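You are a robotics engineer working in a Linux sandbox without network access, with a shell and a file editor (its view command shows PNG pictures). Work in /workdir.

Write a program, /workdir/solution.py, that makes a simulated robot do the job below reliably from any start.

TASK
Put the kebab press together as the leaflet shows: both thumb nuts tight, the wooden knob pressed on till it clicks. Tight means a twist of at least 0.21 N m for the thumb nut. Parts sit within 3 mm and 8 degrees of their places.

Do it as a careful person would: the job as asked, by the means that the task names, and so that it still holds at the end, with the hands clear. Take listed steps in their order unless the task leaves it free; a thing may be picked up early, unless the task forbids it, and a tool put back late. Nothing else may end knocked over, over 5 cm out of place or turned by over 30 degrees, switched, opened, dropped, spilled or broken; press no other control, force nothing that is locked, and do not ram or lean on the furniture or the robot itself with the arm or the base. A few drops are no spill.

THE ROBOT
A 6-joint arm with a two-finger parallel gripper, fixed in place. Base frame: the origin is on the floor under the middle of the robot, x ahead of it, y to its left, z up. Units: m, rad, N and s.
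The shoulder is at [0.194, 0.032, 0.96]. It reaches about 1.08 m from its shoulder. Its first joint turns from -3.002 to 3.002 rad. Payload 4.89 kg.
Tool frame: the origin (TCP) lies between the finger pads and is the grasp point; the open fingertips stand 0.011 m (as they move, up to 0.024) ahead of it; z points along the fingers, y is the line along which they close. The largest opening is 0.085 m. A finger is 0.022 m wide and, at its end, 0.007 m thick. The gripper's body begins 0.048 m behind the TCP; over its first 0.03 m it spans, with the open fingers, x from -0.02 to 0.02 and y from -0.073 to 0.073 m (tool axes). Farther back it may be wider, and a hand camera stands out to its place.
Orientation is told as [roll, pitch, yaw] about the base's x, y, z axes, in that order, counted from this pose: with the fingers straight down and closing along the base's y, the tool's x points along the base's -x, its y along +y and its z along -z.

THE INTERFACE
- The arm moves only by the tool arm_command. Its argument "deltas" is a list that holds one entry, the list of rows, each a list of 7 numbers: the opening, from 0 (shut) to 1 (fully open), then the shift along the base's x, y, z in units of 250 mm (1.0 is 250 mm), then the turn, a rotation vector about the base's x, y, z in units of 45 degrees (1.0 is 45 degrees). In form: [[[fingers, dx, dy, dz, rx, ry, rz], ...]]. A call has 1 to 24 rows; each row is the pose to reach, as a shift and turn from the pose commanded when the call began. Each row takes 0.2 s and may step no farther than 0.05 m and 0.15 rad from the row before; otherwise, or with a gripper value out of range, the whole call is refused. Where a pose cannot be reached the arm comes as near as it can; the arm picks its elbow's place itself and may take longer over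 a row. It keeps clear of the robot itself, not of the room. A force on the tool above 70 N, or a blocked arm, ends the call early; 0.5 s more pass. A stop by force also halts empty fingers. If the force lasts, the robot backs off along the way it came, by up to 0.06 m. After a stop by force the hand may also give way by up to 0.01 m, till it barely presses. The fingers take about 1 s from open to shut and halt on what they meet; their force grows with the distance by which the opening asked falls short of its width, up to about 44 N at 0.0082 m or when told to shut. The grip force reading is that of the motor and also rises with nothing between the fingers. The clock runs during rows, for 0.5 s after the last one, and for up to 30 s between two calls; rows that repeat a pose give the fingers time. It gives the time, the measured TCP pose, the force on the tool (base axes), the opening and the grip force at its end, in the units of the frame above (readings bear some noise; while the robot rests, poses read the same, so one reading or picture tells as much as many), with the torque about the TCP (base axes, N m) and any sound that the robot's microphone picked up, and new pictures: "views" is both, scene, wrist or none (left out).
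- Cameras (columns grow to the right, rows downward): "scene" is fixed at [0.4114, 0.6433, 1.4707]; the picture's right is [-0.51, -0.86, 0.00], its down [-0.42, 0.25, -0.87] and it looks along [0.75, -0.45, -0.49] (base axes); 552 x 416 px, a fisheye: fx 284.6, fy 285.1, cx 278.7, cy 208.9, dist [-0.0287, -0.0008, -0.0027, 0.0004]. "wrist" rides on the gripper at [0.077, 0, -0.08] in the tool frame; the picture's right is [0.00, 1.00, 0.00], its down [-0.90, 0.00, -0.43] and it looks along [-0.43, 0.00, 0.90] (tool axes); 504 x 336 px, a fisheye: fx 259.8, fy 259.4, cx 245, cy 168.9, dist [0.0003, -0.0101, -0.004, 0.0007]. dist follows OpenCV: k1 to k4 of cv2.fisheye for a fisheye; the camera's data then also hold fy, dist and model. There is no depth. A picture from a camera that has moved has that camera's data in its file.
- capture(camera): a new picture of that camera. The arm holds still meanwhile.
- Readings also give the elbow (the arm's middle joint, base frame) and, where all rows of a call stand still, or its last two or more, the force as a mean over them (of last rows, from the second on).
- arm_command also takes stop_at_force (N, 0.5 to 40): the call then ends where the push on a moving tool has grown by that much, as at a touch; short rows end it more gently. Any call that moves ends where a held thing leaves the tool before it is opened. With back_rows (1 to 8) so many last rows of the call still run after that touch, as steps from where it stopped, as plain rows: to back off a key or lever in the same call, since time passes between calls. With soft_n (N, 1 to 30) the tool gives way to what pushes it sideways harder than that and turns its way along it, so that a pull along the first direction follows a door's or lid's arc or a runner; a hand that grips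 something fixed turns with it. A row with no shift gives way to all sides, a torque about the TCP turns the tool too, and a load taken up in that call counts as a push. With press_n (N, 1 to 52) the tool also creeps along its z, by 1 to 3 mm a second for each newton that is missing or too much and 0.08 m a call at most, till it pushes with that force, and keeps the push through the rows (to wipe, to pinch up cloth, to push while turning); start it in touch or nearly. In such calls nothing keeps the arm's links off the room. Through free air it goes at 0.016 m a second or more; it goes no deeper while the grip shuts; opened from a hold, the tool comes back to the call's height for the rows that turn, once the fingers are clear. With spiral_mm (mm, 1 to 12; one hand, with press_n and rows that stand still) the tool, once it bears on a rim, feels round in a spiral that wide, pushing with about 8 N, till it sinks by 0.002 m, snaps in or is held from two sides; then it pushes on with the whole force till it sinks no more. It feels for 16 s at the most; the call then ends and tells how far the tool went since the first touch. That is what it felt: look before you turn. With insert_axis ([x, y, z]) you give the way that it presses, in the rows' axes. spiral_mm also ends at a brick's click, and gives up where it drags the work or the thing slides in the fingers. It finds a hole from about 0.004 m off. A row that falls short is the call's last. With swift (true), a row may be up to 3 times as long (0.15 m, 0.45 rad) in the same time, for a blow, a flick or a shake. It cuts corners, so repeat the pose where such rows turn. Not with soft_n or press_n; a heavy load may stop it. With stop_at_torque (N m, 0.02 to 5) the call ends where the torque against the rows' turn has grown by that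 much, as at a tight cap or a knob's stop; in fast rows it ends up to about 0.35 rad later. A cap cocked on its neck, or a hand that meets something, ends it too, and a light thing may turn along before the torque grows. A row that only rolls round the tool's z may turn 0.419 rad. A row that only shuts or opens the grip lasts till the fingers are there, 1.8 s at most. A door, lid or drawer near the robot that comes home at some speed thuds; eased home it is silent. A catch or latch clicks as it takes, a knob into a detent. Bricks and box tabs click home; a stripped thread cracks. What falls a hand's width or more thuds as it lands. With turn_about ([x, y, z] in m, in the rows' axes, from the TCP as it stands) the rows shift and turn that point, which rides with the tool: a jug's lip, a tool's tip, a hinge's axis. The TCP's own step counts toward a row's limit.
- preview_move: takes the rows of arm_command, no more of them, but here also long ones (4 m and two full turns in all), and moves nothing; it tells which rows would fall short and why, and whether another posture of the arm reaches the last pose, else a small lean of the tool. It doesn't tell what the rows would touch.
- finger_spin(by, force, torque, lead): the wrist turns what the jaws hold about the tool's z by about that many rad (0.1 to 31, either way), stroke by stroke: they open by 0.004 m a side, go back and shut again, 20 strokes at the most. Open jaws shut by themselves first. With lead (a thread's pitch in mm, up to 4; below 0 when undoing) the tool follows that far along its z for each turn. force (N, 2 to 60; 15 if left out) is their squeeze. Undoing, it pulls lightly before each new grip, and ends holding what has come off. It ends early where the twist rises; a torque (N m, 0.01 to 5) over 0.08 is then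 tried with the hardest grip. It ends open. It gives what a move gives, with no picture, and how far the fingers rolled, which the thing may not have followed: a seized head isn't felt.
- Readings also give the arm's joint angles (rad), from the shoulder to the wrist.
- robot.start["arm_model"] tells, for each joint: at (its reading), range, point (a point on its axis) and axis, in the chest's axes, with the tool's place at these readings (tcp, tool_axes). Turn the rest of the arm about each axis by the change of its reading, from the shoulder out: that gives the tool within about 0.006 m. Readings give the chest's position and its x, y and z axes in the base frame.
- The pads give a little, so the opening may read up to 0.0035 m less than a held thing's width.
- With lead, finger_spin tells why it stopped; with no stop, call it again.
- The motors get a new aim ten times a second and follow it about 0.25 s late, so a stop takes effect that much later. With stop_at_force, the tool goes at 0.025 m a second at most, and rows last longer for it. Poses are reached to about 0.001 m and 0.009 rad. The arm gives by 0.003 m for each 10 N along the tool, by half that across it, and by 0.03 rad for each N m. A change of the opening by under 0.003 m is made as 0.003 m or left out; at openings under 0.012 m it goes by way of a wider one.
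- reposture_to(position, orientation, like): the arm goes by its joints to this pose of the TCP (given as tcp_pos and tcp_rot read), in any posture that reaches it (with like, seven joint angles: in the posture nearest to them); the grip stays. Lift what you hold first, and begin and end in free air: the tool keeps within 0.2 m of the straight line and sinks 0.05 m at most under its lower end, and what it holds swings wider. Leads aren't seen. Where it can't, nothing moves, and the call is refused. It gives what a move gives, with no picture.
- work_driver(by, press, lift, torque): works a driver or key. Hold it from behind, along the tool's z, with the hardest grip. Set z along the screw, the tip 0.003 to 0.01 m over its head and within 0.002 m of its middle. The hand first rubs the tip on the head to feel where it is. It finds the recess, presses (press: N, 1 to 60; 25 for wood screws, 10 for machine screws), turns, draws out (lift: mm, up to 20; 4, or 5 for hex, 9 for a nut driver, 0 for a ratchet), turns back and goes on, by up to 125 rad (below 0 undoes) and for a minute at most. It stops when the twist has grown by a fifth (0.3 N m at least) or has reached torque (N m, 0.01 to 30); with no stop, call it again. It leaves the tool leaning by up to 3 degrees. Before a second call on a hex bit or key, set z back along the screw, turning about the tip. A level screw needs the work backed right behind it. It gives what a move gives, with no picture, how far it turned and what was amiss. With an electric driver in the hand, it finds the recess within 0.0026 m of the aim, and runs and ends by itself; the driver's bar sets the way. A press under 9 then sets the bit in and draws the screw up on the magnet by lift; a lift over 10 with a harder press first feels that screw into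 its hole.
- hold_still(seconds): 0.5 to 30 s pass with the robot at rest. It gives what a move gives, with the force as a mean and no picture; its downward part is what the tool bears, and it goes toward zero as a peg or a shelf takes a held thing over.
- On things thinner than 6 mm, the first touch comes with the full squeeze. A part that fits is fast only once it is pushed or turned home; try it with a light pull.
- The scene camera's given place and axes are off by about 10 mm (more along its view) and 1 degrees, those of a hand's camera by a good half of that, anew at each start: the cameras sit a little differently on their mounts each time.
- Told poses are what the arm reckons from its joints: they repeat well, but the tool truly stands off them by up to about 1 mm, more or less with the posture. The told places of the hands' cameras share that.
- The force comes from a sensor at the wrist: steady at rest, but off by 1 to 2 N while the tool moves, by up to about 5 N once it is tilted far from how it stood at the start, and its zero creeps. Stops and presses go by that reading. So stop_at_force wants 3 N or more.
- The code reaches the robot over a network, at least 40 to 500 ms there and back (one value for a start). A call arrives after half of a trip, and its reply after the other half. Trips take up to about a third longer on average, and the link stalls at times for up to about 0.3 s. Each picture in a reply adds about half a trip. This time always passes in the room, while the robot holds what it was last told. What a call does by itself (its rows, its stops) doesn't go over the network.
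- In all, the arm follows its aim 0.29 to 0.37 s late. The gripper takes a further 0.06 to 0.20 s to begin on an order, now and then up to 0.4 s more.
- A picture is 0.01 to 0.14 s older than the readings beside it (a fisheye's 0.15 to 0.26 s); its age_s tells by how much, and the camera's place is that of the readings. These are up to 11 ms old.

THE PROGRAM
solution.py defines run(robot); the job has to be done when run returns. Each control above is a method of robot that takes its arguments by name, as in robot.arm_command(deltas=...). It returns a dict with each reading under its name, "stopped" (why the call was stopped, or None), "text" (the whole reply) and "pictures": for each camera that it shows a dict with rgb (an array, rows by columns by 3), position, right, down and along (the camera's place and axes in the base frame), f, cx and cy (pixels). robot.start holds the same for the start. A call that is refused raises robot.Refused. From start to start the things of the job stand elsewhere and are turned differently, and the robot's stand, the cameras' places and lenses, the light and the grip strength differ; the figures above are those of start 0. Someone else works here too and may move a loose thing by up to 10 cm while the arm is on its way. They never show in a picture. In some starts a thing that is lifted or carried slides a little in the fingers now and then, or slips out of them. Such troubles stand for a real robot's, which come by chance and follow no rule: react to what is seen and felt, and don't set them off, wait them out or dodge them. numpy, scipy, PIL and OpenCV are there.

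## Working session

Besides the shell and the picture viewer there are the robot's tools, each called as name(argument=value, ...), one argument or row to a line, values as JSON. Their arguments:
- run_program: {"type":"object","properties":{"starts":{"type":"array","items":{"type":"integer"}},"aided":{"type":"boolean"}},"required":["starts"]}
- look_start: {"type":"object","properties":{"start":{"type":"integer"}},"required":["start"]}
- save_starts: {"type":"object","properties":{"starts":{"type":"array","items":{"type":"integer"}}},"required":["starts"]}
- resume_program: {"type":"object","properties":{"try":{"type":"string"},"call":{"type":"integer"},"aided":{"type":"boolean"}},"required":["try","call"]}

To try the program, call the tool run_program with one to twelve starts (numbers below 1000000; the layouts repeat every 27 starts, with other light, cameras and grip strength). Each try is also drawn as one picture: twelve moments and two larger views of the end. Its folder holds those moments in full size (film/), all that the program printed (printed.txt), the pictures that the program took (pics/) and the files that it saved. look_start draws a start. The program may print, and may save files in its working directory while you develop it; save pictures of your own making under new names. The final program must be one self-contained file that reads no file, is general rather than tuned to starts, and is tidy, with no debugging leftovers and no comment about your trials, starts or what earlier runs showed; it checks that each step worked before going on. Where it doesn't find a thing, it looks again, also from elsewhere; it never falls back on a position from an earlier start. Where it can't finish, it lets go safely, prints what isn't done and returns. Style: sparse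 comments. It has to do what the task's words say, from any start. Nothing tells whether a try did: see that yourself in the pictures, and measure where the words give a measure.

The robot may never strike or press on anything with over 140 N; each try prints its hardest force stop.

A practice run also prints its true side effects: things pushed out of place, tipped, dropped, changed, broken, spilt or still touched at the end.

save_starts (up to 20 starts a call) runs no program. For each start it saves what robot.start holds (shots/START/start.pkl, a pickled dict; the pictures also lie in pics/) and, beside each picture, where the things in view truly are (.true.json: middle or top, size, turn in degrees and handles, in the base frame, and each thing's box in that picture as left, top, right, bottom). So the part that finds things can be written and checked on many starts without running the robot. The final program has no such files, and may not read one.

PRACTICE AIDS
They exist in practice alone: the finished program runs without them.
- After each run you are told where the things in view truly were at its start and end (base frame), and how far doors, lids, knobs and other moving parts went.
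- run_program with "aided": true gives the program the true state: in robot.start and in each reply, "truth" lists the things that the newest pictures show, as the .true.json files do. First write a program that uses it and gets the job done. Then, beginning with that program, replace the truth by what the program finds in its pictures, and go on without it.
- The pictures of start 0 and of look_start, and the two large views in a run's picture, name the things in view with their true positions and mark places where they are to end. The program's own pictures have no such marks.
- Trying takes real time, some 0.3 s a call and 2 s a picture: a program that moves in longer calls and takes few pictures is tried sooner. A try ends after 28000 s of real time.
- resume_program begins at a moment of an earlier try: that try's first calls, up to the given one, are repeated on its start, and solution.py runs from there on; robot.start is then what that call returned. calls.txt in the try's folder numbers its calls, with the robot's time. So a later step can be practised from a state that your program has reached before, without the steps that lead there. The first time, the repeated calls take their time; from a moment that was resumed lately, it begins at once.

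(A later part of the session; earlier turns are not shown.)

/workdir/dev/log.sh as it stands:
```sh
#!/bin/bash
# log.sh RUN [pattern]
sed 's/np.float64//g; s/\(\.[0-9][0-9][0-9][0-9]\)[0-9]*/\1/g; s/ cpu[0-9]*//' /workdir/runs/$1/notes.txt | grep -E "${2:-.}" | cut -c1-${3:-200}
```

```bash
cd /workdir/dev && ./log.sh 026_start9 "piston|TROUBLE|DOUBT|seated|drag" 170 | head -60
```

```text
[18 58s] locate 0.37 piston [ 0.8384 -0.5376  0.8145] t0 err[1.4 1.4 0.5] tt0
[29 121s] drag [[-0.0073  0.0026  0.    ]
[33 140s] dragged F[8.7, -16.1, 0.4] M[-0.13, 0.13, -0.19] w0.0128  
[67 248s] confirm 0.42 piston [ 0.8381 -0.5373  0.8145] t0 err[1.1 1.7 0.5] tt0
[85 300s] seated [-0.0054  0.8343] [ 0.2269 -0.3176]
[102 339s] seated [0.0079 0.5498] [0.4125 0.066 ]
[121 382s] seated [0.2949 0.2194] [ 1.0072 -0.2954]
[139 422s] seated [0.4059 0.0347] [0.4047 0.1659]
[160 465s] seated [ 1.2712 -0.0183] [0.4466 0.3811]
[177 502s] seated [ 0.2588 -0.5432] [-0.024  -0.5029]
[177 502s] == piston [0.07 0.08 0.  ]
[179 509s] confirm 0.51 piston [ 0.8386 -0.5376  0.8145] t0 err[1.6 1.4 0.5] tt0
[183 517s] bias 0.55 [ 0.1  1.5  0.5 -4.8 -7.8  1.3] piston [ 0.8384 -0.5371  0.8142] t0 err[ 1.4  1.9 -0.8] tt0
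[186 526s] held  0.43 0.46 [ 0.5 -0.  -0.9  0.  -9.9 -0. ] piston [ 0.8512 -0.2378  0.9892] t0 err[1.2 0.2 0.2] tt0
[193 540s] confirm 0.15 piston [ 0.8525 -0.2356  0.9145] t0 err[2.5 2.4 0.5] tt0
[193 540s] DOUBT [-2.1176  0.8806]
[198 555s] confirm 0.22 piston [ 0.8508 -0.2363  0.9145] t0 err[0.8 1.7 0.5] tt0
[198 555s] DOUBT [-1.6454 -0.8005]
[202 567s] TROUBLE the piston is not on its seat
[226 648s] confirm 0.23 piston [ 0.8508 -0.2363  0.9145] t0 err[0.8 1.7 0.5] tt0
[226 648s] locate 0.18 piston [ 0.6711 -0.3425  0.8215] t0 err[-178.9 -104.5  -92.5] tt0
[226 648s] locate 0.23 piston [ 0.8508 -0.2363  0.9145] t0 err[0.8 1.7 0.5] tt0
[232 695s] locate 0.21 piston [ 0.8619 -0.2736  0.8024] t90 err[  11.9  -35.6 -111.6] tt0
[242 742s] seek 0.21 piston [ 0.6695 -0.3443  0.8215] t0 err[-180.5 -106.3  -92.5] tt0
[248 766s] locate 0.23 piston [ 0.6531 -0.345   0.816 ] t19 err[-196.9 -107.   -98. ] tt0
[258 810s] seek 0.18 piston [0.8438 0.0979 0.776 ] t99 err[  -6.2  336.9 -138. ] tt0
[265 837s] locate 0.23 piston [ 0.6531 -0.345   0.816 ] t19 err[-196.9 -106.   -98. ] tt0
[274 880s] seek 0.22 piston [ 0.9124 -0.2086  0.8145] t0 err[ 61.4  31.4 -99.5] tt0
[281 909s] locate 0.23 piston [ 0.6531 -0.345   0.816 ] t19 err[-196.9  -97.  -101. ] tt7
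[292 960s] locate 0.23 piston [ 0.6531 -0.345   0.816 ] t19 err[-197.9 -106.   -98. ] tt0
[302 998s] locate 0.23 piston [ 0.6531 -0.345   0.816 ] t19 err[-197.9 -106.   -98. ] tt0
[312 1033s] seek 0.16 piston [0.8593 0.0404 0.776 ] t99 err[   8.3  279.4 -138. ] tt0
[318 1057s] seek 0.15 piston [0.5671 0.3924 0.8025] t0 err[-283.9  631.4 -111.5] tt0
[325 1092s] locate 0.23 piston [ 0.6531 -0.345   0.816 ] t19 err[-197.9 -106.   -98. ] tt0
[325 1092s] TROUBLE the piston is not in sight
[352 1188s] confirm 0.24 piston [ 0.852  -0.2372  0.9145] t0 err[1.  1.8 0.5] tt0
[352 1188s] locate 0.18 piston [ 0.6819 -0.3445  0.8215] t0 err[-169.1 -105.5  -92.5] tt0
[362 1248s] seek 0.21 piston [ 0.6691 -0.3444  0.8215] t0 err[-181.9 -105.4  -92.5] tt0
[368 1273s] locate 0.21 piston [ 0.6537 -0.346   0.8136] t20 err[-197.3 -107.  -100.4] tt0
[378 1317s] locate 0.21 piston [ 0.6537 -0.346   0.8136] t20 err[-197.3 -106.  -100.4] tt0
[386 1348s] seek 0.17 piston [ 0.851  -0.3161  0.9025] t0 err[ -0.  -76.1 -11.5] tt0
[393 1376s] locate 0.21 piston [ 0.6537 -0.346   0.8136] t20 err[-197.3 -106.  -100.4] tt0
[403 1424s] seek 0.19 piston [0.8585 0.1098 0.776 ] t99 err[   7.5  349.8 -138. ] tt0
[409 1450s] seek 0.17 piston [0.8599 0.0302 0.776 ] t99 err[   8.9  270.2 -138. ] tt0
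[416 1485s] locate 0.25 piston [0.85   0.1083 0.769 ] t99 err[  -1.   348.3 -145. ] tt0
[428 1536s] locate 0.25 piston [0.85   0.1083 0.769 ] t99 err[  -1.   348.3 -145. ] tt0
[438 1573s] seek 0.19 piston [0.8147 0.0619 0.776 ] t99 err[ -36.3  301.9 -138. ] tt0
[444 1596s] seek 0.16 piston [ 1.0632 -0.0383  0.757 ] t99 err[ 212.2  201.7 -157. ] tt0
[452 1637s] locate 0.25 piston [0.85   0.1083 0.769 ] t99 err[  -1.   348.3 -145. ] tt0
[452 1637s] TROUBLE the piston is not in sight
[478 1733s] confirm 0.26 piston [ 0.8513 -0.2384  0.9145] t0 err[0.3 1.6 0.5] tt0
[478 1733s] locate 0.16 piston [ 0.6803 -0.3445  0.8215] t0 err[-170.7 -104.5  -92.5] tt0
[488 1794s] seek 0.2 piston [ 0.6817 -0.3508  0.8215] t0 err[-169.3 -110.8  -92.5] tt0
[494 1816s] locate 0.22 piston [ 0.649  -0.3534  0.8141] t24 err[-202.  -113.4  -99.9] tt0
[504 1861s] seek 0.18 piston [ 0.8509 -0.1784  0.8338] t1 err[ -0.1  61.6 -80.2] tt0
[510 1887s] locate 0.22 piston [ 0.649  -0.3534  0.8141] t24 err[-202.  -114.4  -99.9] tt0
[520 1936s] seek 0.17 piston [ 0.6851 -0.3147  0.776 ] t99 err[-165.9  -75.7 -138. ] tt0
[526 1960s] locate 0.22 piston [ 0.649  -0.3534  0.8141] t24 err[-202.  -114.4  -99.9] tt0
[535 2002s] seek 0.19 piston [0.8579 0.111  0.769 ] t99 err[   6.9  350.  -145. ] tt0
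[541 2028s] seek 0.17 piston [0.8081 0.0799 0.776 ] t99 err[ -42.9  318.9 -138. ] tt0
```

```bash
cd /workdir/dev && ./log.sh 026_start12 "confirm|TROUBLE|DOUBT|seated|==|SPIRAL|SLID" 150 | head -120
```

```text
[19 58s] confirm 0.42 holder [ 0.5258 -0.3602  0.765 ] t0
[19 58s] confirm 0.29 rest [0.6816 0.0567 0.759 ] t0 err[ 1.6 -3.3  0. ] tt0
[30 123s] == dish [0.32 0.27 0.  ]
[32 136s] confirm 0.41 dish [ 0.4849 -0.2186  0.7635] t0 err[-0.1  0.4 -0.5] tt0
[46 165s] confirm 0.42 dish [ 0.7069 -0.2225  0.7815] t0 err[ 0.9  0.5 -0.5] tt0
[46 165s] seated [0.1576 0.7356] [-0.5977  0.1384]
[46 165s] == spacer [0.22 0.07 0.  ]
[48 171s] confirm 0.55 spacer [ 0.5585 -0.1171  0.781 ] t0 err[ 1.5 -0.1 -0. ] tt0
[72 222s] confirm 0.39 spacer [ 0.6436 -0.2573  0.799 ] t0 err[ 1.6 -0.3 -0. ] tt0
[72 222s] seated [-0.0633  0.0051] [-0.4671  0.3076]
[72 222s] == spacer [0.22 0.07 0.  ]
[74 227s] confirm 0.47 spacer [ 0.5722 -0.0325  0.781 ] t0 err[ 1.2 -0.5  0. ] tt0
[90 260s] confirm 0.37 spacer [ 0.7707 -0.1892  0.799 ] t0 err[ 0.7 -0.2  0. ] tt0
[90 260s] seated [ 0.0816 -0.0998] [-0.4036  0.1047]
[90 260s] == yoke [0.02 0.03 0.  ]
[92 267s] confirm 0.6 yoke [0.7268 0.0601 0.772 ] t0 err[ 1.8  0.1 -0. ] tt0
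[99 283s] held SLID 0.22 0.29 [  1.5  -0.    1.5   0.  -25.4  -0. ] yoke [ 0.7088 -0.2221  0.9619] t2 err[ 1.8  0.9 -1.1] tt1
[115 312s] TROUBLE the yoke does not go in
[118 320s] held SLID 0.18 0.65 [-2.  -0.   4.5  0.  22.3  0. ] yoke [ 0.7456 -0.4023  0.7732] t1 err[-0.4 -0.3  0.2] tt1
[142 391s] confirm 0.4 stand [ 0.707  -0.2234  0.849 ] t0 err[ 1.  -0.4 -0. ] tt0
[142 391s] confirm 0.35 stand [ 0.7057 -0.2213  0.849 ] t0 err[-0.3  1.7 -0. ] tt0
[148 413s] confirm 0.4 stand [ 0.7072 -0.2231  0.849 ] t0 err[ 1.2 -0.1 -0. ] tt0
[148 413s] confirm 0.4 stand [ 0.7072 -0.2231  0.849 ] t0 err[ 1.2 -0.1 -0. ] tt0
[148 413s] confirm 0.51 crossbar [0.6311 0.0598 0.773 ] t0 err[ 1.1 -0.2 -0. ] tt0
[148 413s] confirm 0.48 nozzle [ 0.5258 -0.3602  0.78  ] t0 err[ 0.8 -0.2  0. ] tt0
[148 413s] confirm 0.5 collar [ 0.4679 -0.0229  0.76  ] t0 err[0.9 0.1 0. ] tt0
[148 413s] confirm 0.53 thumb nut [ 0.5998 -0.4528  0.76  ] t0 err[ 0.8  0.2 -0. ] tt0
[148 413s] confirm 0.5 thumb nut [ 0.6187 -0.5156  0.76  ] t0 err[ 0.7  0.4 -0. ] tt0
[148 413s] confirm 0.47 knob [ 0.5737 -0.702   0.7536] t62 err[ 3.7 -0.  -4.4] tt180
[148 413s] confirm 0.48 piston [ 0.7178 -0.5309  0.8145] t0 err[ 0.8 -0.9  0.5] tt0
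[148 413s] confirm 0.39 barrel [ 0.5126 -0.5499  0.7895] t0 err[0.6 0.1 0.5] tt0
[148 413s] confirm 0.52 yoke [ 0.7469 -0.4003  0.758 ] t0 err[ 0.9 -0.3 -0. ] tt0
[148 413s] == yoke [0.16 0.13 0.  ]
[151 435s] confirm 0.58 yoke [ 0.7479 -0.4     0.758 ] t0 err[ 1.9  0.  -0. ] tt0
[157 446s] TROUBLE the arm was stopped in row 5: the held thing left the tool
[177 505s] confirm 0.41 stand [ 0.7069 -0.2234  0.849 ] t0 err[ 0.9 -0.4 -0. ] tt0
[177 505s] confirm 0.41 stand [ 0.7069 -0.2234  0.849 ] t0 err[ 0.9 -0.4 -0. ] tt0
[183 530s] confirm 0.4 stand [ 0.7071 -0.2232  0.849 ] t0 err[ 1.1 -0.2 -0. ] tt0
[183 530s] confirm 0.4 stand [ 0.7072 -0.2231  0.849 ] t0 err[ 1.2 -0.1 -0. ] tt0
[183 530s] confirm 0.49 crossbar [0.6311 0.0596 0.773 ] t0 err[ 1.1 -0.4 -0. ] tt0
[183 530s] confirm 0.51 nozzle [ 0.5258 -0.36    0.78  ] t0 err[ 0.8  0.  -0. ] tt0
[183 530s] confirm 0.51 collar [ 0.4679 -0.023   0.76  ] t0 err[ 0.9 -0.   0. ] tt0
[183 530s] confirm 0.53 thumb nut [ 0.5998 -0.4528  0.76  ] t0 err[ 0.8  0.2 -0. ] tt0
[183 530s] confirm 0.51 thumb nut [ 0.6186 -0.5155  0.76  ] t0 err[ 0.6  0.5 -0. ] tt0
[183 530s] confirm 0.46 knob [ 0.5738 -0.7017  0.7536] t62 err[ 3.8  0.3 -4.4] tt180
[183 530s] confirm 0.47 piston [ 0.7178 -0.5307  0.8145] t0 err[ 0.8 -0.7  0.5] tt0
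[183 530s] confirm 0.38 barrel [ 0.5127 -0.5497  0.7895] t0 err[0.7 0.3 0.5] tt0
[183 530s] confirm 0.1 yoke [ 0.7076 -0.2239  0.834 ] t0 err[-40.4 176.1  76. ] tt0
[183 530s] == yoke [0.16 0.13 0.  ]
[186 553s] confirm 0.59 yoke [ 0.7491 -0.3997  0.758 ] t0 err[ 1.1  0.3 -0. ] tt0
[194 573s] held SLID 0.13 0.25 [-2.1 -0.  -0.3  0.   0.6 -0. ] yoke [ 0.7089 -0.2226  0.9646] t0 err[0.9 0.4 0.6] tt0
[205 591s] confirm 0.57 yoke [ 0.7078 -0.2227  0.834 ] t0 err[ 0.8  0.3 -0. ] tt0
[205 591s] seated [0.7857 0.1179] [0.8728 0.1783]
[205 591s] == nozzle [0.11 0.   0.  ]
[207 597s] confirm 0.6 nozzle [ 0.5263 -0.3599  0.78  ] t0 err[ 1.3  0.1 -0. ] tt0
[215 615s] held SLID 0.36 0.45 [ 1.8 -0.  -2.1  0.  48.5 -0. ] nozzle [ 0.7064 -0.2254  0.8742] t3 err[-0.6 -1.4  2.2] tt1
[220 636s] SPIRAL 60.4 [-2.768  -1.0066] F[-0.4, 0.3, -1.6] M[-0.04, -0.14, 0.0] w0.0488 stopped in row 2: it sank and bears again, or is held from tw
[224 642s] confirm 0.6 nozzle [ 0.707  -0.2229  0.832 ] t0 err[1.  0.1 0. ] tt0
[224 642s] seated [-0.0106  0.2477] [-1.1102  0.2704]
[224 642s] == barrel [0. 0. 0.]
[226 650s] confirm 0.49 barrel [ 0.5131 -0.5497  0.7895] t0 err[1.1 0.3 0.5] tt0
[234 668s] held SLID 0.21 0.4 [ -0.6  -0.    6.9   0.  -10.2   0. ] barrel [ 0.7076 -0.2229  0.8952] t1 err[ 1.6  2.1 -1.8] tt0
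[243 682s] confirm 0.26 barrel [ 0.7068 -0.2251  0.8775] t0 err[ 0.8 -0.1  0.5] tt0
[243 682s] seated [-1.1847 -1.5537] [ 0.0396 -0.2556]
[243 682s] == piston [0. 0. 0.]
[245 687s] confirm 0.55 piston [ 0.7184 -0.5295  0.8145] t0 err[1.4 0.5 0.5] tt0
[259 716s] confirm 0.16 piston [ 0.7075 -0.2255  0.9145] t0 err[ 1.5 -0.5  0.5] tt0
[259 716s] DOUBT [-0.7653 -2.2157]
[265 732s] confirm 0.22 piston [ 0.7079 -0.2253  0.9145] t0 err[ 1.9 -0.3  0.5] tt0
[265 732s] seated [-0.3542 -2.2854] [ 0.1604 -0.9501]
[265 732s] == crossbar [0.21 0.03 0.  ]
[267 740s] confirm 0.61 crossbar [0.6312 0.0599 0.773 ] t0 err[ 1.2 -0.1 -0. ] tt0
[283 771s] confirm 0.42 crossbar [ 0.7081 -0.2234  0.922 ] t0 err[ 1.1 -0.4 -0. ] tt0
[283 771s] seated [ 0.7627 -0.6401] [-0.2602 -0.6415]
[283 771s] == thumb nut [0.  0.1 0. ]
[286 779s] confirm 0.38 thumb nut [ 0.5996 -0.4521  0.76  ] t0 err[ 0.6  0.9 -0. ] tt0
[312 996s] confirm 0.43 thumb nut [ 0.644  -0.257   0.9375] t0 err[ 1.  -0.   0.5] tt0
[312 996s] seated [ 0.3588 -0.098 ] [-0.  0.]
[312 996s] == thumb nut [0.  0.1 0. ]
[314 1001s] confirm 0.51 thumb nut [ 0.6191 -0.5156  0.76  ] t0 err[ 1.1  0.4 -0. ] tt0
[338 1209s] confirm 0.38 thumb nut [ 0.7709 -0.1893  0.936 ] t0 err[ 0.9 -0.3 -1. ] tt0
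[338 1209s] seated [ 0.1952 -0.2503] [0. 0.]
[338 1209s] == collar [0.14 0.08 0.  ]
[340 1215s] confirm 0.49 collar [ 0.4685 -0.0232  0.76  ] t0 err[ 1.5 -0.2  0. ] tt0
[354 1243s] confirm 0.52 collar [ 0.7081 -0.2242  0.937 ] t0 err[ 1.1 -0.2  0. ] tt0
[354 1243s] seated [ 0.3125 -1.3543] [-0.1854 -0.4746]
[366 1286s] confirm 0.38 knob [ 0.5692 -0.7021  0.758 ] t180 err[-0.8 -0.1  0. ] tt180
[374 1304s] held SLID 0.24 0.44 [ 0.6 -0.  -2.5 -0.  74.  -0. ] knob [ 0.5676 -0.5598  0.7949] t79 err[ 4.6  0.2 -0.1] tt74
[386 1332s] == knob [0.28 0.36 0.  ]
[388 1338s] confirm 0.5 knob [ 0.5672 -0.5514  0.772 ] t64 err[ 2.2 -0.4 -1. ] tt63
[396 1356s] held SLID 0.28 0.36 [  0.5  -0.   -1.6  -0.  -24.6  -0. ] knob [ 0.7083 -0.2244  1.0091] t2 err[ 2.3  0.6 -0.9] tt1
[405 1371s] confirm 0.34 knob [ 0.7087 -0.2233  0.983 ] t0 err[ 1.7  0.7 -1. ] tt0
[405 1371s] seated [ 1.3307 -0.8383] [-0.1069 -0.4193]
```

```bash
cd /workdir/dev && cat runs.py replay.py show.py pics.py u.py ed.py | head -220
```

```text
"""Views of a debug run without replaying it."""
from replay import *
import re
class Run:
    def __init__(s,name):
        s.d='/workdir/runs/'+name; s.R=Replay(s.d); s.log=s.R.log; s.notes=open(s.d+'/notes.txt').read().split('\n')
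        r=s.log[0][2]; tool=pose(Rotation.from_euler("xyz", r["tcp_rot"]).as_matrix(), r["tcp_pos"]) @ DOWN
        s.mount=Mount(undo(tool)@told_pose(r['pictures']['wrist']))
        m=[l for l in s.notes if '] mount' in l][-1]; d=np.array(re.findall(r'-?\d+\.?\d*',m.split('mount')[1]),float)/1000
        s.mount.true=s.mount.told@pose(turn(d[3:])[:3,:3],d[:3])
        s.calls=[i for i,(n,k,r) in enumerate(s.log) if i and not isinstance(r,str) and 'wrist' in r['pictures']]
        b=s.truth('board')[0]; at=shift([*b['centre'][:2],TABLE_TOP])@turn(Z,np.radians(b['yaw']))
        s.board=Thing(BOARD,at@turn(Z,np.pi*(at[:3,1]@(at[:3,3]-BASE)<0))); s.ref=np.log([100,120,140]); s.view(s.calls[2]); 
    def truth(s,word,i=None):
        for j in (range(len(s.log)) if i is None else range(i,-1,-1)):
            r=s.log[j][2]
            if isinstance(r,str): continue
            t=r.get('truth') or []; t=t.get('things',[]) if isinstance(t,dict) else t
            got=[x for x in t if word in x['name']]
            if got: return got
        return []
    def view(s,i):
        r=s.R.full(i); v=View(r['pictures']['wrist'],r['width'],s.mount); v.balance(s.board,s.ref); v.call=i
        if i==s.calls[2]: s.ref=v.reference
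        return v
    def views(s,a,b): return [s.view(i) for i in s.calls if a<=i<=b]
    def at(s,word): return [int(l[1:].split()[0]) for l in s.notes if word in l]
    def world(s,i):
        """name -> latest truth entries up to call i"""
        W={}
        for j in range(i+1):
            r=s.log[j][2]
            if isinstance(r,str): continue
            t=r.get('truth') or []; t=t.get('things',[]) if isinstance(t,dict) else t
            for n in {x['name'] for x in t}:
                new=[x for x in t if x['name']==n]; old=W.get(n,[])
                if len(new)<len(old): new=new+[max(old,key=lambda o:norm(np.subtract(o['centre'],new[0]['centre'])))]
                W[n]=new
        return [x for l in W.values() for x in l]
    def thing(s,t):
        k=KINDS.get(t['name']) or (REST if 'rest' in t['name'] else None)
        return k and Thing(k,resting(k,np.array([*t['centre'][:2],t['foot_top_z'][0]]),np.radians(t['tilt']),np.radians(t['yaw'])))
"""Offline replay of a debug run: python3 replay.py RUN  (diverges silently if the program changed)"""
from u import *
class End(BaseException): pass
def picfile(d,log,i,c='wrist'):
    n=sum(1 for _,_,r in log[:i] if not isinstance(r,str) and c in r['pictures'])
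    return sorted(glob.glob(d+'/pics/*_%s.png'%c),key=lambda f:int(os.path.basename(f).split('_')[0]))[n]
class Replay:
    class Refused(Exception): pass
    def __init__(s,d,stop=None):
        s.d=d; s.log=json.load(open(d+'/log.json')); s.i=0; s.stop=stop or len(s.log)-1; s.start=s.full(0); s.warned=False
    def full(s,i):
        r=dict(s.log[i][2]); r['pictures']={c:{**p,'rgb':cv2.imread(picfile(s.d,s.log,i,c))[...,::-1].copy()} for c,p in r['pictures'].items()}
        return r
    def __getattr__(s,name):
        def call(**kw):
            s.i+=1
            if s.i>s.stop: raise End
            n,k,r=s.log[s.i]
            if not s.warned and (n!=name or 'deltas' in k and (np.shape(k['deltas'])!=np.shape(kw['deltas']) or abs(np.array(k['deltas'])-kw['deltas']).max()>.01)):
                print('DIVERGED at',s.i); s.warned=True
            if isinstance(r,str): raise s.Refused(r)
            return s.full(s.i)
        return call
def replay(name,stop=None):
    jobs=[]; init=K.Job.__init__
    def spy(self,robot): jobs.append(self); init(self,robot)
    K.Job.__init__=spy
    try: K.run(Replay('/workdir/runs/'+name,stop))
    except End: pass
    return jobs[0]
if __name__=='__main__': replay(sys.argv[1],int(sys.argv[2]) if sys.argv[2:] else None)
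"""show.py RUN call[,call..] [half] : crops of pictures with the job's model at that moment"""
from replay import *
import io,contextlib
name=sys.argv[1]; calls=[int(c) for c in sys.argv[2].split(',')]; half=int(sys.argv[3]) if sys.argv[3:] else 110
ims=[]; labs=[]; last={}
snap=K.Arm.snap; send=K.Arm.send
def spy(self):
    v=snap(self); last['v']=v; last['i']=len(self.robot.log)-1; return v
def spy2(self,*a,**k):
    if last.get('i') in calls and last['i']==len(self.robot.log)-1:
        v=last['v']; sc=500/2/half; p=carry(v.tool,np.array([[0,0,0.035]]))[0]
        ims.append(crop(overlay(v,[],sc),v,p,half,sc)); labs.append(last['i'])
        im=overlay(v,[t for t in self.scenery if t.kind is not LEAFLET],sc); ims.append(crop(im,v,p,half,sc)); labs.append('')
    return send(self,*a,**k)
K.Arm.snap=spy; K.Arm.send=spy2
with contextlib.redirect_stdout(io.StringIO()) as f: replay(name,max(calls)+1)
print([l for l in f.getvalue().split('\n') if 'DIVERGED' in l])
grid(ims,4 if len(ims)>2 else 2,labels=labs)
"""pics.py RUN call,call.. | a-b"""
from replay import *
d='/workdir/runs/'+sys.argv[1]; log=json.load(open(d+'/log.json'))
has=[i for i,(n,k,r) in enumerate(log) if not isinstance(r,str) and 'wrist' in r['pictures']]
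calls=[i for i in has if int(sys.argv[2].split('-')[0])<=i<=int(sys.argv[2].split('-')[1])] if '-' in sys.argv[2] else [int(c) for c in sys.argv[2].split(',')]
grid([cv2.imread(picfile(d,log,i)) for i in calls],4 if len(calls)>4 else 2,labels=calls)
import sys,json,glob,pickle,time,os
sys.path.insert(0,'/workdir/dev')
import build
open('/workdir/dev/k.py','w').write(build.source(True))
from k import *
import k as K
np.set_printoptions(precision=4,suppress=True,linewidth=200)
_a=np.radians(25.5)
NOM=pose(np.array([[0,1,0],[-np.cos(_a),0,-np.sin(_a)],[-np.sin(_a),0,np.cos(_a)]]).T,[0.077,0,-0.08])
def pic(f):
    j=json.load(open(f.replace('.png','.json'))); j['rgb']=cv2.imread(f)[...,::-1].copy(); j['dist']=np.array(j['dist']); return j
def overlay(v,things,sc=3,others=None,col=(0,255,0),im=None,mask=False):
    if im is None:
        im=cv2.resize(v.rgb[...,::-1].astype(np.uint8),None,fx=sc,fy=sc,interpolation=cv2.INTER_CUBIC)
    if mask:
        m=cv2.resize(v.mask,None,fx=sc,fy=sc,interpolation=cv2.INTER_NEAREST); im[m==1]=im[m==1]//2+np.uint8([0,0,90]); im[m==0]=im[m==0]//2+np.uint8([90,0,0])
    for t in things:
        P,uv,n=v.edges(t,[o for o in (things if others is None else others) if o.kind is not BOARD])
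        for p in uv: cv2.circle(im,tuple(np.rint(((p+0.5)*sc-0.5)*16).astype(int)),12 if sc>2 else 8,col,-1,cv2.LINE_AA,4)
    return im
def crop(im,v,p,half,sc):
    c=(v.pixels(np.array(p)[None])[0]*sc).astype(int); h=int(half*sc)
    im=cv2.copyMakeBorder(im,h,h,h,h,cv2.BORDER_CONSTANT); c=np.clip(c,0,[im.shape[1]-2*h,im.shape[0]-2*h])
    return im[c[1]:c[1]+2*h,c[0]:c[0]+2*h]
def grid(ims,cols,out='/workdir/tmp/m.png',labels=None):
    h=max(i.shape[0] for i in ims); w=max(i.shape[1] for i in ims); rows=(len(ims)+cols-1)//cols
    M=np.zeros((rows*h,cols*w,3),np.uint8)
    for k,i in enumerate(ims):
        i=i.copy()
        if labels: cv2.putText(i,str(labels[k]),(3,14),cv2.FONT_HERSHEY_SIMPLEX,0.5,(0,255,255),1)
        M[k//cols*h:k//cols*h+i.shape[0],k%cols*w:k%cols*w+i.shape[1]]=i
    cv2.imwrite(out,M)
KINDS={'press stand':STAND,'steel dish':DISH,'black spacer':SPACER,'wide yoke':YOKE,'brass nozzle':NOZZLE,'steel barrel':BARREL,'white piston':PISTON,'red crossbar':BAR,'green collar':COLLAR,'thumb nut':NUT,'wooden knob':KNOB,'white nozzle holder':HOLDER}
def true_things(s):
    from truth import truth
    out=[]
    for t in truth(s):
        k=KINDS.get(t['name']) or (REST if 'rest' in t['name'] else BOARD if 'board' in t['name'] else None)
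        if k is None: continue
        out.append(Thing(k,resting(k,np.array([*t['centre'][:2],t['foot_top_z'][0]]),np.radians(t['tilt']),np.radians(t['yaw']))))
    return out
SURVEYS=[d for d in sorted(glob.glob('/workdir/runs/01[235]_start*'))]
def survey(d):
    m=Mount(NOM); s=int(d.split('start')[1])
    return s,m,[View(pic(f),.085,m) for f in sorted(glob.glob(d+'/pics/*wrist.png'))[1:][-7:]]
def full_truth(s):
    T=true_things(s)
    noz=[t for t in T if t.kind is NOZZLE][0]; yoke=[t for t in T if t.kind is YOKE][0]
    R=turn(Z,heading(yoke.pose[:3,0]))
    T=[t for t in T if t.kind not in (BOARD,HOLDER,REST)]
    b=shift([*noz.place[:2],TABLE_TOP])@R@shift([-.16,.10,0])
    return T+[Thing(HOLDER,b@shift([.16,-.1,.012])),Thing(REST,b@shift([-.26,.055,.012]))],Thing(BOARD,b)
def sub(p,*pairs):
    p='/workdir/src/'+p; s=open(p).read()
    for a,b in pairs:
        assert s.count(a)==1,(p,a,s.count(a))
        s=s.replace(a,b)
    open(p,'w').write(s)
def between(p,a,b,new):
    p='/workdir/src/'+p; s=open(p).read(); assert s.count(a)==1,(a,s.count(a)); i=s.index(a); j=s.index(b,i+1) if b else len(s); open(p,'w').write(s[:i]+new+s[j:])
```

```bash
cd /workdir/dev && python3 pics.py 026_start9 193,196,198,200 && ./log.sh 026_start26 "confirm|TROUBLE|DOUBT|seated|==|SPIRAL|SLID|move over" 150 | head -70
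```

```text
[19 63s] confirm 0.39 holder [ 0.6756 -0.3078  0.765 ] t0
[19 63s] confirm 0.28 rest [0.8303 0.1107 0.759 ] t0 err[0.3 0.7 0. ] tt0
[31 133s] == dish [0.32 0.34 0.  ]
[33 147s] confirm 0.33 dish [ 0.6513 -0.1786  0.7635] t0 err[ 0.3  2.4 -0.5] tt0
[41 168s] held SLID 0.29 0.43 [  0.7  -0.    1.9   0.  -23.7   0. ] dish [ 0.8062 -0.1474  0.8008] t1 err[ 1.2  1.6 -1.2] tt1
[49 184s] confirm 0.38 dish [ 0.8045 -0.1473  0.7815] t0 err[ 0.5  1.7 -0.5] tt0
[49 184s] seated [0.4922 0.4954] [-0.4369 -0.195 ]
[49 184s] == spacer [0.22 0.07 0.  ]
[51 191s] confirm 0.54 spacer [0.7089 0.0649 0.781 ] t0 err[-0.1  1.9  0. ] tt0
[75 251s] confirm 0.39 spacer [ 0.8054 -0.2208  0.799 ] t0 err[0.4 1.2 0. ] tt0
[75 251s] seated [-1.0407 -0.2637] [-0.5744 -0.3966]
[82 274s] move over [ 0.703  -0.0073  0.7639] 0.2674 [0.09 0.15 0.  ]
[84 285s] confirm 0.53 spacer [0.9873 0.0625 0.7523] t90 err[ 0.3  1.5 -0.7] tt90
[101 333s] == spacer [0.85 0.7  0.  ]
[103 340s] confirm 0.46 spacer [ 0.6751 -0.0066  0.7643] t90 err[ 4.1  2.4 -0.7] tt90
[111 363s] held SLID 0.35 0.47 [ 2.2 -0.  -3.5  0.   0.2  0. ] spacer [ 0.8049 -0.0753  0.991 ] t0 err[-1.1 -0.3 -0. ] tt179
[127 402s] TROUBLE the spacer does not go in
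[152 482s] confirm 0.38 stand [ 0.8051 -0.1477  0.849 ] t0 err[ 0.1  2.3 -0. ] tt0
[152 482s] confirm 0.38 stand [ 0.8051 -0.1477  0.849 ] t0 err[ 0.1  2.3 -0. ] tt0
[158 508s] confirm 0.38 stand [ 0.8051 -0.1478  0.849 ] t0 err[0.1 2.2 0. ] tt0
[158 508s] confirm 0.38 stand [ 0.8051 -0.1478  0.849 ] t0 err[ 0.1  2.2 -0. ] tt0
[158 508s] confirm 0.51 crossbar [0.7799 0.1127 0.773 ] t0 err[-0.1  2.7  0. ] tt0
[158 508s] confirm 0.48 nozzle [ 0.6753 -0.3077  0.78  ] t0 err[ 0.3  2.3 -0. ] tt0
[158 508s] confirm 0.5 collar [0.6757 0.1285 0.76  ] t0 err[-0.3  2.5  0. ] tt0
[158 508s] confirm 0.43 thumb nut [ 0.7694 -0.4334  0.76  ] t0 err[ 0.4  2.6 -0. ] tt0
[158 508s] confirm 0.46 thumb nut [ 0.8818 -0.3912  0.76  ] t0 err[ 0.8  2.8 -0. ] tt0
[158 508s] confirm 0.36 knob [ 1.0138 -0.4153  0.758 ] t180 err[1.8 1.7 0. ] tt180
[158 508s] confirm 0.47 yoke [0.8749 0.1129 0.772 ] t0 err[-0.1  2.9  0. ] tt0
[158 508s] confirm 0.42 piston [ 0.941  -0.2008  0.8145] t0 err[1.  2.2 0.5] tt0
[158 508s] confirm 0.41 barrel [ 0.7934 -0.3396  0.7895] t0 err[0.4 2.4 0.5] tt0
[158 508s] confirm 0.55 spacer [ 0.6751 -0.006   0.781 ] t0 err[ 0.1  2.  -0. ] tt180
[158 508s] == spacer [0.22 0.07 0.  ]
[160 529s] confirm 0.5 spacer [ 0.6742 -0.0065  0.781 ] t0 err[-0.8  1.5  0. ] tt180
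[176 567s] confirm 0.39 spacer [ 0.8038 -0.0769  0.799 ] t0 err[-1.2  1.1  0. ] tt180
[176 567s] seated [-1.0608  1.188 ] [ 0.1728 -0.0984]
[176 567s] == yoke [0.   0.03 0.  ]
[178 572s] confirm 0.57 yoke [0.8744 0.1118 0.772 ] t0 err[-0.6  1.8  0. ] tt0
[194 609s] confirm 0.57 yoke [ 0.805  -0.1474  0.834 ] t0 err[0.  1.6 0. ] tt0
[194 609s] seated [0.4261 0.0539] [ 0.1399 -0.1483]
[194 609s] == nozzle [0.11 0.   0.  ]
[196 616s] confirm 0.56 nozzle [ 0.6746 -0.308   0.78  ] t0 err[-0.4  2.  -0. ] tt0
[213 653s] confirm 0.54 nozzle [ 0.8039 -0.1468  0.832 ] t0 err[-1.1  1.2  0. ] tt0
[213 653s] seated [1.0375 1.181 ] [0.7029 0.1678]
[213 653s] == barrel [0. 0. 0.]
[215 660s] confirm 0.43 barrel [ 0.7929 -0.34    0.7895] t0 err[-0.1  2.   0.5] tt0
[229 693s] confirm 0.28 barrel [ 0.8036 -0.1475  0.8775] t0 err[-0.4  1.5  0.5] tt0
[229 693s] seated [0.3606 1.4436] [-0.0797  0.4092]
[229 693s] == piston [0.07 0.07 0.  ]
[231 698s] confirm 0.47 piston [ 0.9404 -0.2004  0.8145] t0 err[0.4 2.6 0.5] tt0
[245 731s] confirm 0.14 piston [ 0.8054 -0.1462  0.9145] t0 err[0.4 3.8 0.5] tt0
[245 731s] DOUBT [ 1.6176 -0.2623]
[251 750s] confirm 0.19 piston [ 0.804  -0.148   0.9145] t0 err[-1.   2.   0.5] tt0
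[251 750s] DOUBT [-0.2088  1.045 ]
[255 764s] TROUBLE the piston is not on its seat
[275 832s] confirm 0.39 stand [ 0.8049 -0.1477  0.849 ] t0 err[-0.1  2.3 -0. ] tt0
[275 832s] confirm 0.38 stand [ 0.8049 -0.1477  0.849 ] t0 err[-0.1  2.3  0. ] tt0
[281 857s] confirm 0.38 stand [ 0.8049 -0.1478  0.849 ] t0 err[-0.1  2.2 -0. ] tt0
[281 857s] confirm 0.38 stand [ 0.8049 -0.1478  0.849 ] t0 err[-0.1  2.2  0. ] tt0
[281 857s] confirm 0.52 crossbar [0.7797 0.1126 0.773 ] t0 err[-0.3  2.6  0. ] tt0
[281 857s] confirm 0.52 collar [0.6757 0.1285 0.76  ] t0 err[-0.3  2.5  0. ] tt0
[281 857s] confirm 0.48 thumb nut [ 0.7696 -0.4332  0.76  ] t0 err[ 0.6  2.8 -0. ] tt0
[281 857s] confirm 0.49 thumb nut [ 0.8817 -0.3912  0.76  ] t0 err[ 0.7  2.8 -0. ] tt0
[281 857s] confirm 0.36 knob [ 1.0137 -0.4152  0.758 ] t180 err[1.7 1.8 0. ] tt180
[281 857s] confirm 0.26 piston [ 0.8041 -0.1482  0.9145] t0 err[-0.9  1.8  0.5] tt0
[397 1417s] TROUBLE the piston is not in sight
[416 1489s] confirm 0.38 stand [ 0.8049 -0.1478  0.849 ] t0 err[-0.1  2.2  0. ] tt0
[416 1489s] confirm 0.38 stand [ 0.8049 -0.1478  0.849 ] t0 err[-0.1  2.2  0. ] tt0
[422 1514s] confirm 0.38 stand [ 0.8049 -0.1478  0.849 ] t0 err[-0.1  2.2  0. ] tt0
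[422 1514s] confirm 0.38 stand [ 0.8049 -0.1478  0.849 ] t0 err[-0.1  2.2  0. ] tt0
[422 1514s] confirm 0.52 crossbar [0.7798 0.1127 0.773 ] t0 err[-0.2  2.7  0. ] tt0
```

View /workdir/tmp/m.png

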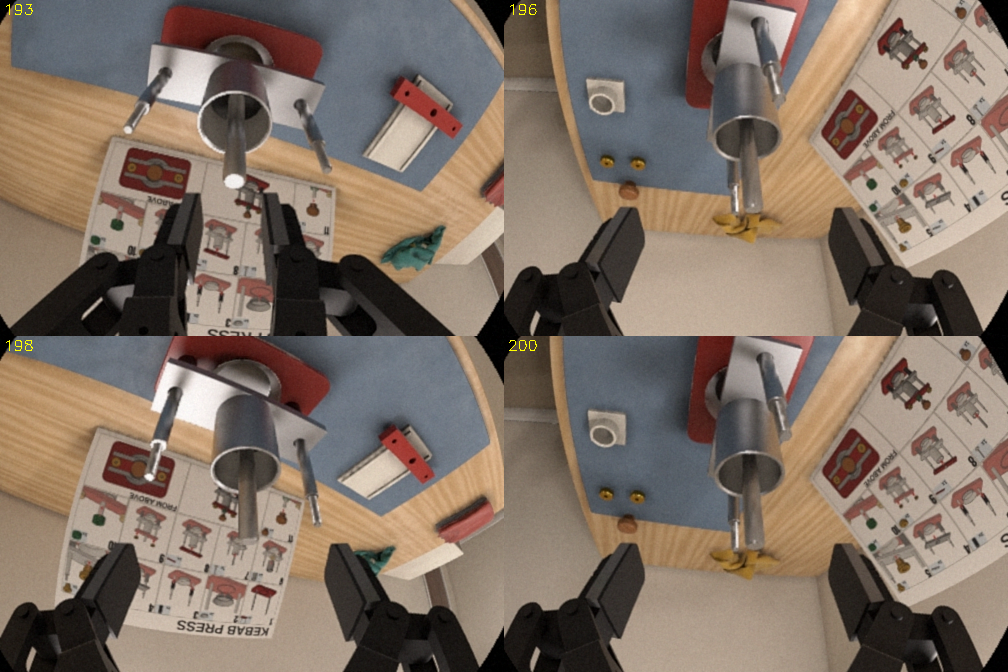

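```bash
cd /workdir/dev && ./log.sh 026_start26 . 230 | sed -n '/^\[5[0-9] /,/^\[12[0-9] .*TROUBLE/p' | cut -c1-230; echo ------; ./log.sh 026_start12 . 230 | sed -n '/^\[4[6] /,/^\[118 /p'
```

```text
[51 191s] confirm 0.54 spacer [0.7089 0.0649 0.781 ] t0 err[-0.1  1.9  0. ] tt0
[54 198s] gripped 0.0245 [ 0.7089  0.3446 -0.0915] [-0.5 -0.1  1.1]
[55 200s] bias 0.37 [-0.1  0.4 -0.3  2.9  0.6  0.8] spacer [0.7092 0.0647 0.7815] t0 err[0.2 1.7 0.5] tt0
[58 210s] held  0.39 0.43 [0.2 0.  0.5 0.  1.3 0. ] spacer [ 0.8049 -0.2192  0.9863] t0 err[-0.1  0.8  0.3] tt1
[58 210s] red 145 0.92
[60 214s] entry 194 at 189.9 off [-0.163   0.4739] F[0.3, -0.3, 0.8] M[-0.04, 0.0, 0.0] w0.0245  
[62 218s] entry 163 at 158.9 off [ 0.0964 -0.4948] F[0.1, 0.3, 0.9] M[-0.11, -0.02, -0.02] w0.0245  
[63 222s] down at 112.2 F[0.2, -1.1, 0.5] M[-0.04, -0.03, -0.05] w0.0245 stopped in row 12: touch 
[66 230s] held  0.36 0.43 [ 0.5 -0.   0.2  0.  -2.7  0. ] spacer [ 0.8055 -0.22    0.9873] t0 err[-0.5  1.   0.3] tt0
[66 230s] red 145 0.92
[68 234s] entry 194 at 189.6 off [-0.0229  0.0985] F[0.1, -0.3, 0.9] M[-0.03, -0.02, -0.01] w0.0245  
[70 238s] entry 163 at 158.2 off [-0.075  -0.0639] F[0.3, -0.4, 0.8] M[-0.02, 0.01, 0.02] w0.0245  
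[72 244s] down at 83.5 F[0.0, -0.3, 0.6] M[-0.04, -0.02, 0.0] w0.0245  
[75 251s] confirm 0.39 spacer [ 0.8054 -0.2208  0.799 ] t0 err[0.4 1.2 0. ] tt0
[75 251s] seated [-1.0407 -0.2637] [-0.5744 -0.3966]
[82 274s] locate 0.42 spacer [0.9867 0.0628 0.7523] t90 err[-0.3  1.8 -0.7] tt90
[82 274s] move over [ 0.703  -0.0073  0.7639] 0.2674 [0.09 0.15 0.  ]
[84 285s] confirm 0.53 spacer [0.9873 0.0625 0.7523] t90 err[ 0.3  1.5 -0.7] tt90
[87 292s] gripped 0.0248 [0.0298 0.3484 0.0679] [0.5 0.  1.1]
[88 294s] bias 0.33 [-0.   1.6 -0.2  0.  -5.9 -2.1] spacer [0.9873 0.0637 0.7527] t90 err[0.3 1.7 0.7] tt90
[91 305s] held  0.47 0.5 [-1.1 -0.   0.9  0.   3.5  0. ] spacer [ 0.6749 -0.0082  0.7924] t75 err[-0.1 -0.2  0.4] tt106
[101 333s] locate 0.44 spacer [ 0.6708 -0.0065  0.7643] t90 err[-0.2  2.5 -0.7] tt90
[101 333s] == spacer [0.85 0.7  0.  ]
[103 340s] confirm 0.46 spacer [ 0.6751 -0.0066  0.7643] t90 err[ 4.1  2.4 -0.7] tt90
[106 348s] gripped 0.0248 [ 0.3115  0.5537 -0.1247] [1.8 0.6 1. ]
[107 349s] bias 0.38 [-0.4  1.2 -0.8  8.2  0.5  8.3] spacer [ 0.6749 -0.0059  0.7653] t90 err[3.9 1.1 1.3] tt90
[111 363s] held SLID 0.35 0.47 [ 2.2 -0.  -3.5  0.   0.2  0. ] spacer [ 0.8049 -0.0753  0.991 ] t0 err[-1.1 -0.3 -0. ] tt179
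[113 366s] held  0.45 0.45 [ 0.4  0.  -0.4 -0.   2.6  0. ] spacer [ 0.8048 -0.0763  0.9869] t0 err[-0.2 -0.3 -0.1] tt179
[113 366s] red 92 0.86
[115 370s] entry 194 at 189.8 off [-0.2192 -0.1396] F[0.7, -0.8, 0.1] M[0.14, 0.05, -0.09] w0.0248  
[117 375s] entry 163 at 158.5 off [-0.063  -0.4422] F[0.0, -3.2, 1.0] M[0.0, 0.06, -0.03] w0.0245  
[118 378s] down at 117.4 F[0.3, -4.1, -0.6] M[0.17, 0.07, -0.08] w0.0245 stopped in row 11: touch 
[121 386s] held  0.45 0.49 [ 0.5 -0.  -0.6  0.  15.3  0. ] spacer [ 0.8045 -0.0764  0.9875] t0 err[-0.5  0.6 -0.5] tt178
[121 386s] red 94 0.85
[123 390s] entry 194 at 190.2 off [-0.0374  0.2925] F[0.6, -1.0, 0.6] M[0.19, 0.02, -0.07] w0.0245  
[125 394s] entry 163 at 159.0 off [-0.2182 -0.8133] F[0.5, -0.6, 1.0] M[0.21, -0.01, -0.03] w0.0245  
[126 397s] down at 120.0 F[0.7, -3.4, -0.3] M[0.15, 0.04, -0.06] w0.0245 stopped in row 10: touch 
[127 402s] TROUBLE the spacer does not go in
------
[46 165s] confirm 0.42 dish [ 0.7069 -0.2225  0.7815] t0 err[ 0.9  0.5 -0.5] tt0
[46 165s] seated [0.1576 0.7356] [-0.5977  0.1384]
[46 165s] == spacer [0.22 0.07 0.  ]
[48 171s] confirm 0.55 spacer [ 0.5585 -0.1171  0.781 ] t0 err[ 1.5 -0.1 -0. ] tt0
[51 178s] gripped 0.0246 [-0.4142 -0.2367 -0.1728] [-0.4 -0.9 -0.5]
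[52 179s] bias 0.48 [-0.   1.7 -0.8 -4.9  1.5  1.3] spacer [ 0.5603 -0.1171  0.7818] t0 err[ 1.3 -0.1 -0.2] tt0
[55 187s] held  0.56 0.57 [ 0.  -0.  -0.4  0.   0.8 -0. ] spacer [ 0.6438 -0.2574  0.9869] t0 err[-0.2 -0.4 -1.1] tt1
[55 187s] red 101 0.89
[57 190s] entry 194 at 189.8 off [0.5933 0.2944] F[-0.5, -1.2, -0.8] M[0.14, -0.07, 0.02] w0.0246  
[59 193s] entry 163 at 159.4 off [-0.7038 -0.3455] F[-1.1, -1.0, -0.8] M[0.11, -0.03, 0.02] w0.0246  
[60 197s] down at 105.3 F[-2.3, -1.3, -2.1] M[0.06, 0.0, 0.0] w0.0246 stopped in row 13: touch 
[63 205s] held  0.52 0.51 [ 0.4 -0.  -0.2  0.  -3.6 -0. ] spacer [ 0.644  -0.2575  0.9868] t0 err[-0.  -0.5 -1.2] tt1
[63 205s] red 101 0.89
[65 208s] entry 194 at 189.9 off [-0.6814 -0.1224] F[-0.3, -1.0, -0.7] M[0.11, -0.05, 0.01] w0.0246  
[67 211s] entry 163 at 158.1 off [-0.3565 -0.0002] F[-2.3, -1.9, -0.7] M[0.01, -0.04, 0.03] w0.0246  
[69 217s] down at 83.2 F[-2.5, -2.9, 0.1] M[0.01, 0.12, -0.01] w0.0246  
[72 222s] confirm 0.39 spacer [ 0.6436 -0.2573  0.799 ] t0 err[ 1.6 -0.3 -0. ] tt0
[72 222s] seated [-0.0633  0.0051] [-0.4671  0.3076]
[72 222s] == spacer [0.22 0.07 0.  ]
[74 227s] confirm 0.47 spacer [ 0.5722 -0.0325  0.781 ] t0 err[ 1.2 -0.5  0. ] tt0
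[77 234s] gripped 0.0246 [-0.4368  0.342  -0.1933] [0.  0.7 1. ]
[78 235s] bias 0.38 [-0.   1.  -0.   6.8 -0.6  1.8] spacer [ 0.5727 -0.0328  0.7812] t1 err[ 0.7 -0.8  0.2] tt1
[81 243s] held  0.42 0.43 [-0.6 -0.   0.5  0.   1.9  0. ] spacer [ 0.7708 -0.1897  0.9865] t0 err[ 0.8 -0.7 -0.5] tt1
[81 243s] red 97 0.94
[83 246s] entry 194 at 190.5 off [-0.3806 -0.2091] F[0.2, 0.7, 0.5] M[-0.12, 0.03, -0.01] w0.0246  
[85 250s] entry 163 at 158.9 off [ 0.5377 -0.4487] F[-0.2, 0.8, 0.8] M[-0.15, 0.03, -0.01] w0.0246  
[87 255s] down at 83.1 F[-2.5, 2.1, 1.6] M[-0.12, 0.04, 0.01] w0.0242  
[90 260s] confirm 0.37 spacer [ 0.7707 -0.1892  0.799 ] t0 err[ 0.7 -0.2  0. ] tt0
[90 260s] seated [ 0.0816 -0.0998] [-0.4036  0.1047]
[90 260s] == yoke [0.02 0.03 0.  ]
[92 267s] confirm 0.6 yoke [0.7268 0.0601 0.772 ] t0 err[ 1.8  0.1 -0. ] tt0
[95 273s] gripped 0.0581 [0.618  0.0541 0.2289] [-1.4 -0.2  0.8]
[96 274s] bias 0.57 [-0.6  1.8  0.1  0.1 -0.  -1.5] yoke [0.7283 0.0596 0.772 ] t0 err[ 1.3 -0.4  0. ] tt0
[99 283s] held SLID 0.22 0.29 [  1.5  -0.    1.5   0.  -25.4  -0. ] yoke [ 0.7088 -0.2221  0.9619] t2 err[ 1.8  0.9 -1.1] tt1
[101 286s] held  0.26 0.27 [ 0.  -0.   0.5  0.  -2.7 -0. ] yoke [ 0.707  -0.2231  0.9642] t0 err[ 2.  -0.1 -0.8] tt1
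[101 286s] red 3 1.0
[103 289s] entry 194 at 189.8 off [ 0.03   -0.0157] F[-0.5, 0.0, -2.6] M[0.0, -0.08, 0.0] w0.0581  
[105 293s] entry 163 at 158.8 off [-0.27    0.5843] F[0.6, 0.2, -2.1] M[0.03, -0.05, 0.01] w0.0581  
[106 294s] down at 145.8 F[0.6, 0.5, -3.3] M[0.01, -0.04, -0.01] w0.0581 stopped in row 5: touch 
[109 300s] held  0.31 0.32 [-0.7 -0.  -2.3 -0.  45.4  0. ] yoke [ 0.7065 -0.2235  0.9635] t0 err[ 1.5  0.5 -1.5] tt2
[109 300s] red 4 0.75
[111 303s] entry 194 at 190.3 off [ 0.6042 -0.0759] F[-0.7, -0.1, -2.5] M[0.01, -0.09, -0.01] w0.0581  
[113 307s] entry 163 at 159.5 off [ 0.4054 -0.2781] F[-0.2, 0.2, -2.6] M[-0.01, -0.06, 0.02] w0.0581  
[114 309s] down at 143.0 F[0.0, -0.1, -3.1] M[0.03, -0.09, -0.04] w0.0581 stopped in row 6: touch 
[115 312s] TROUBLE the yoke does not go in
[118 320s] held SLID 0.18 0.65 [-2.  -0.   4.5  0.  22.3  0. ] yoke [ 0.7456 -0.4023  0.7732] t1 err[-0.4 -0.3  0.2] tt1
```

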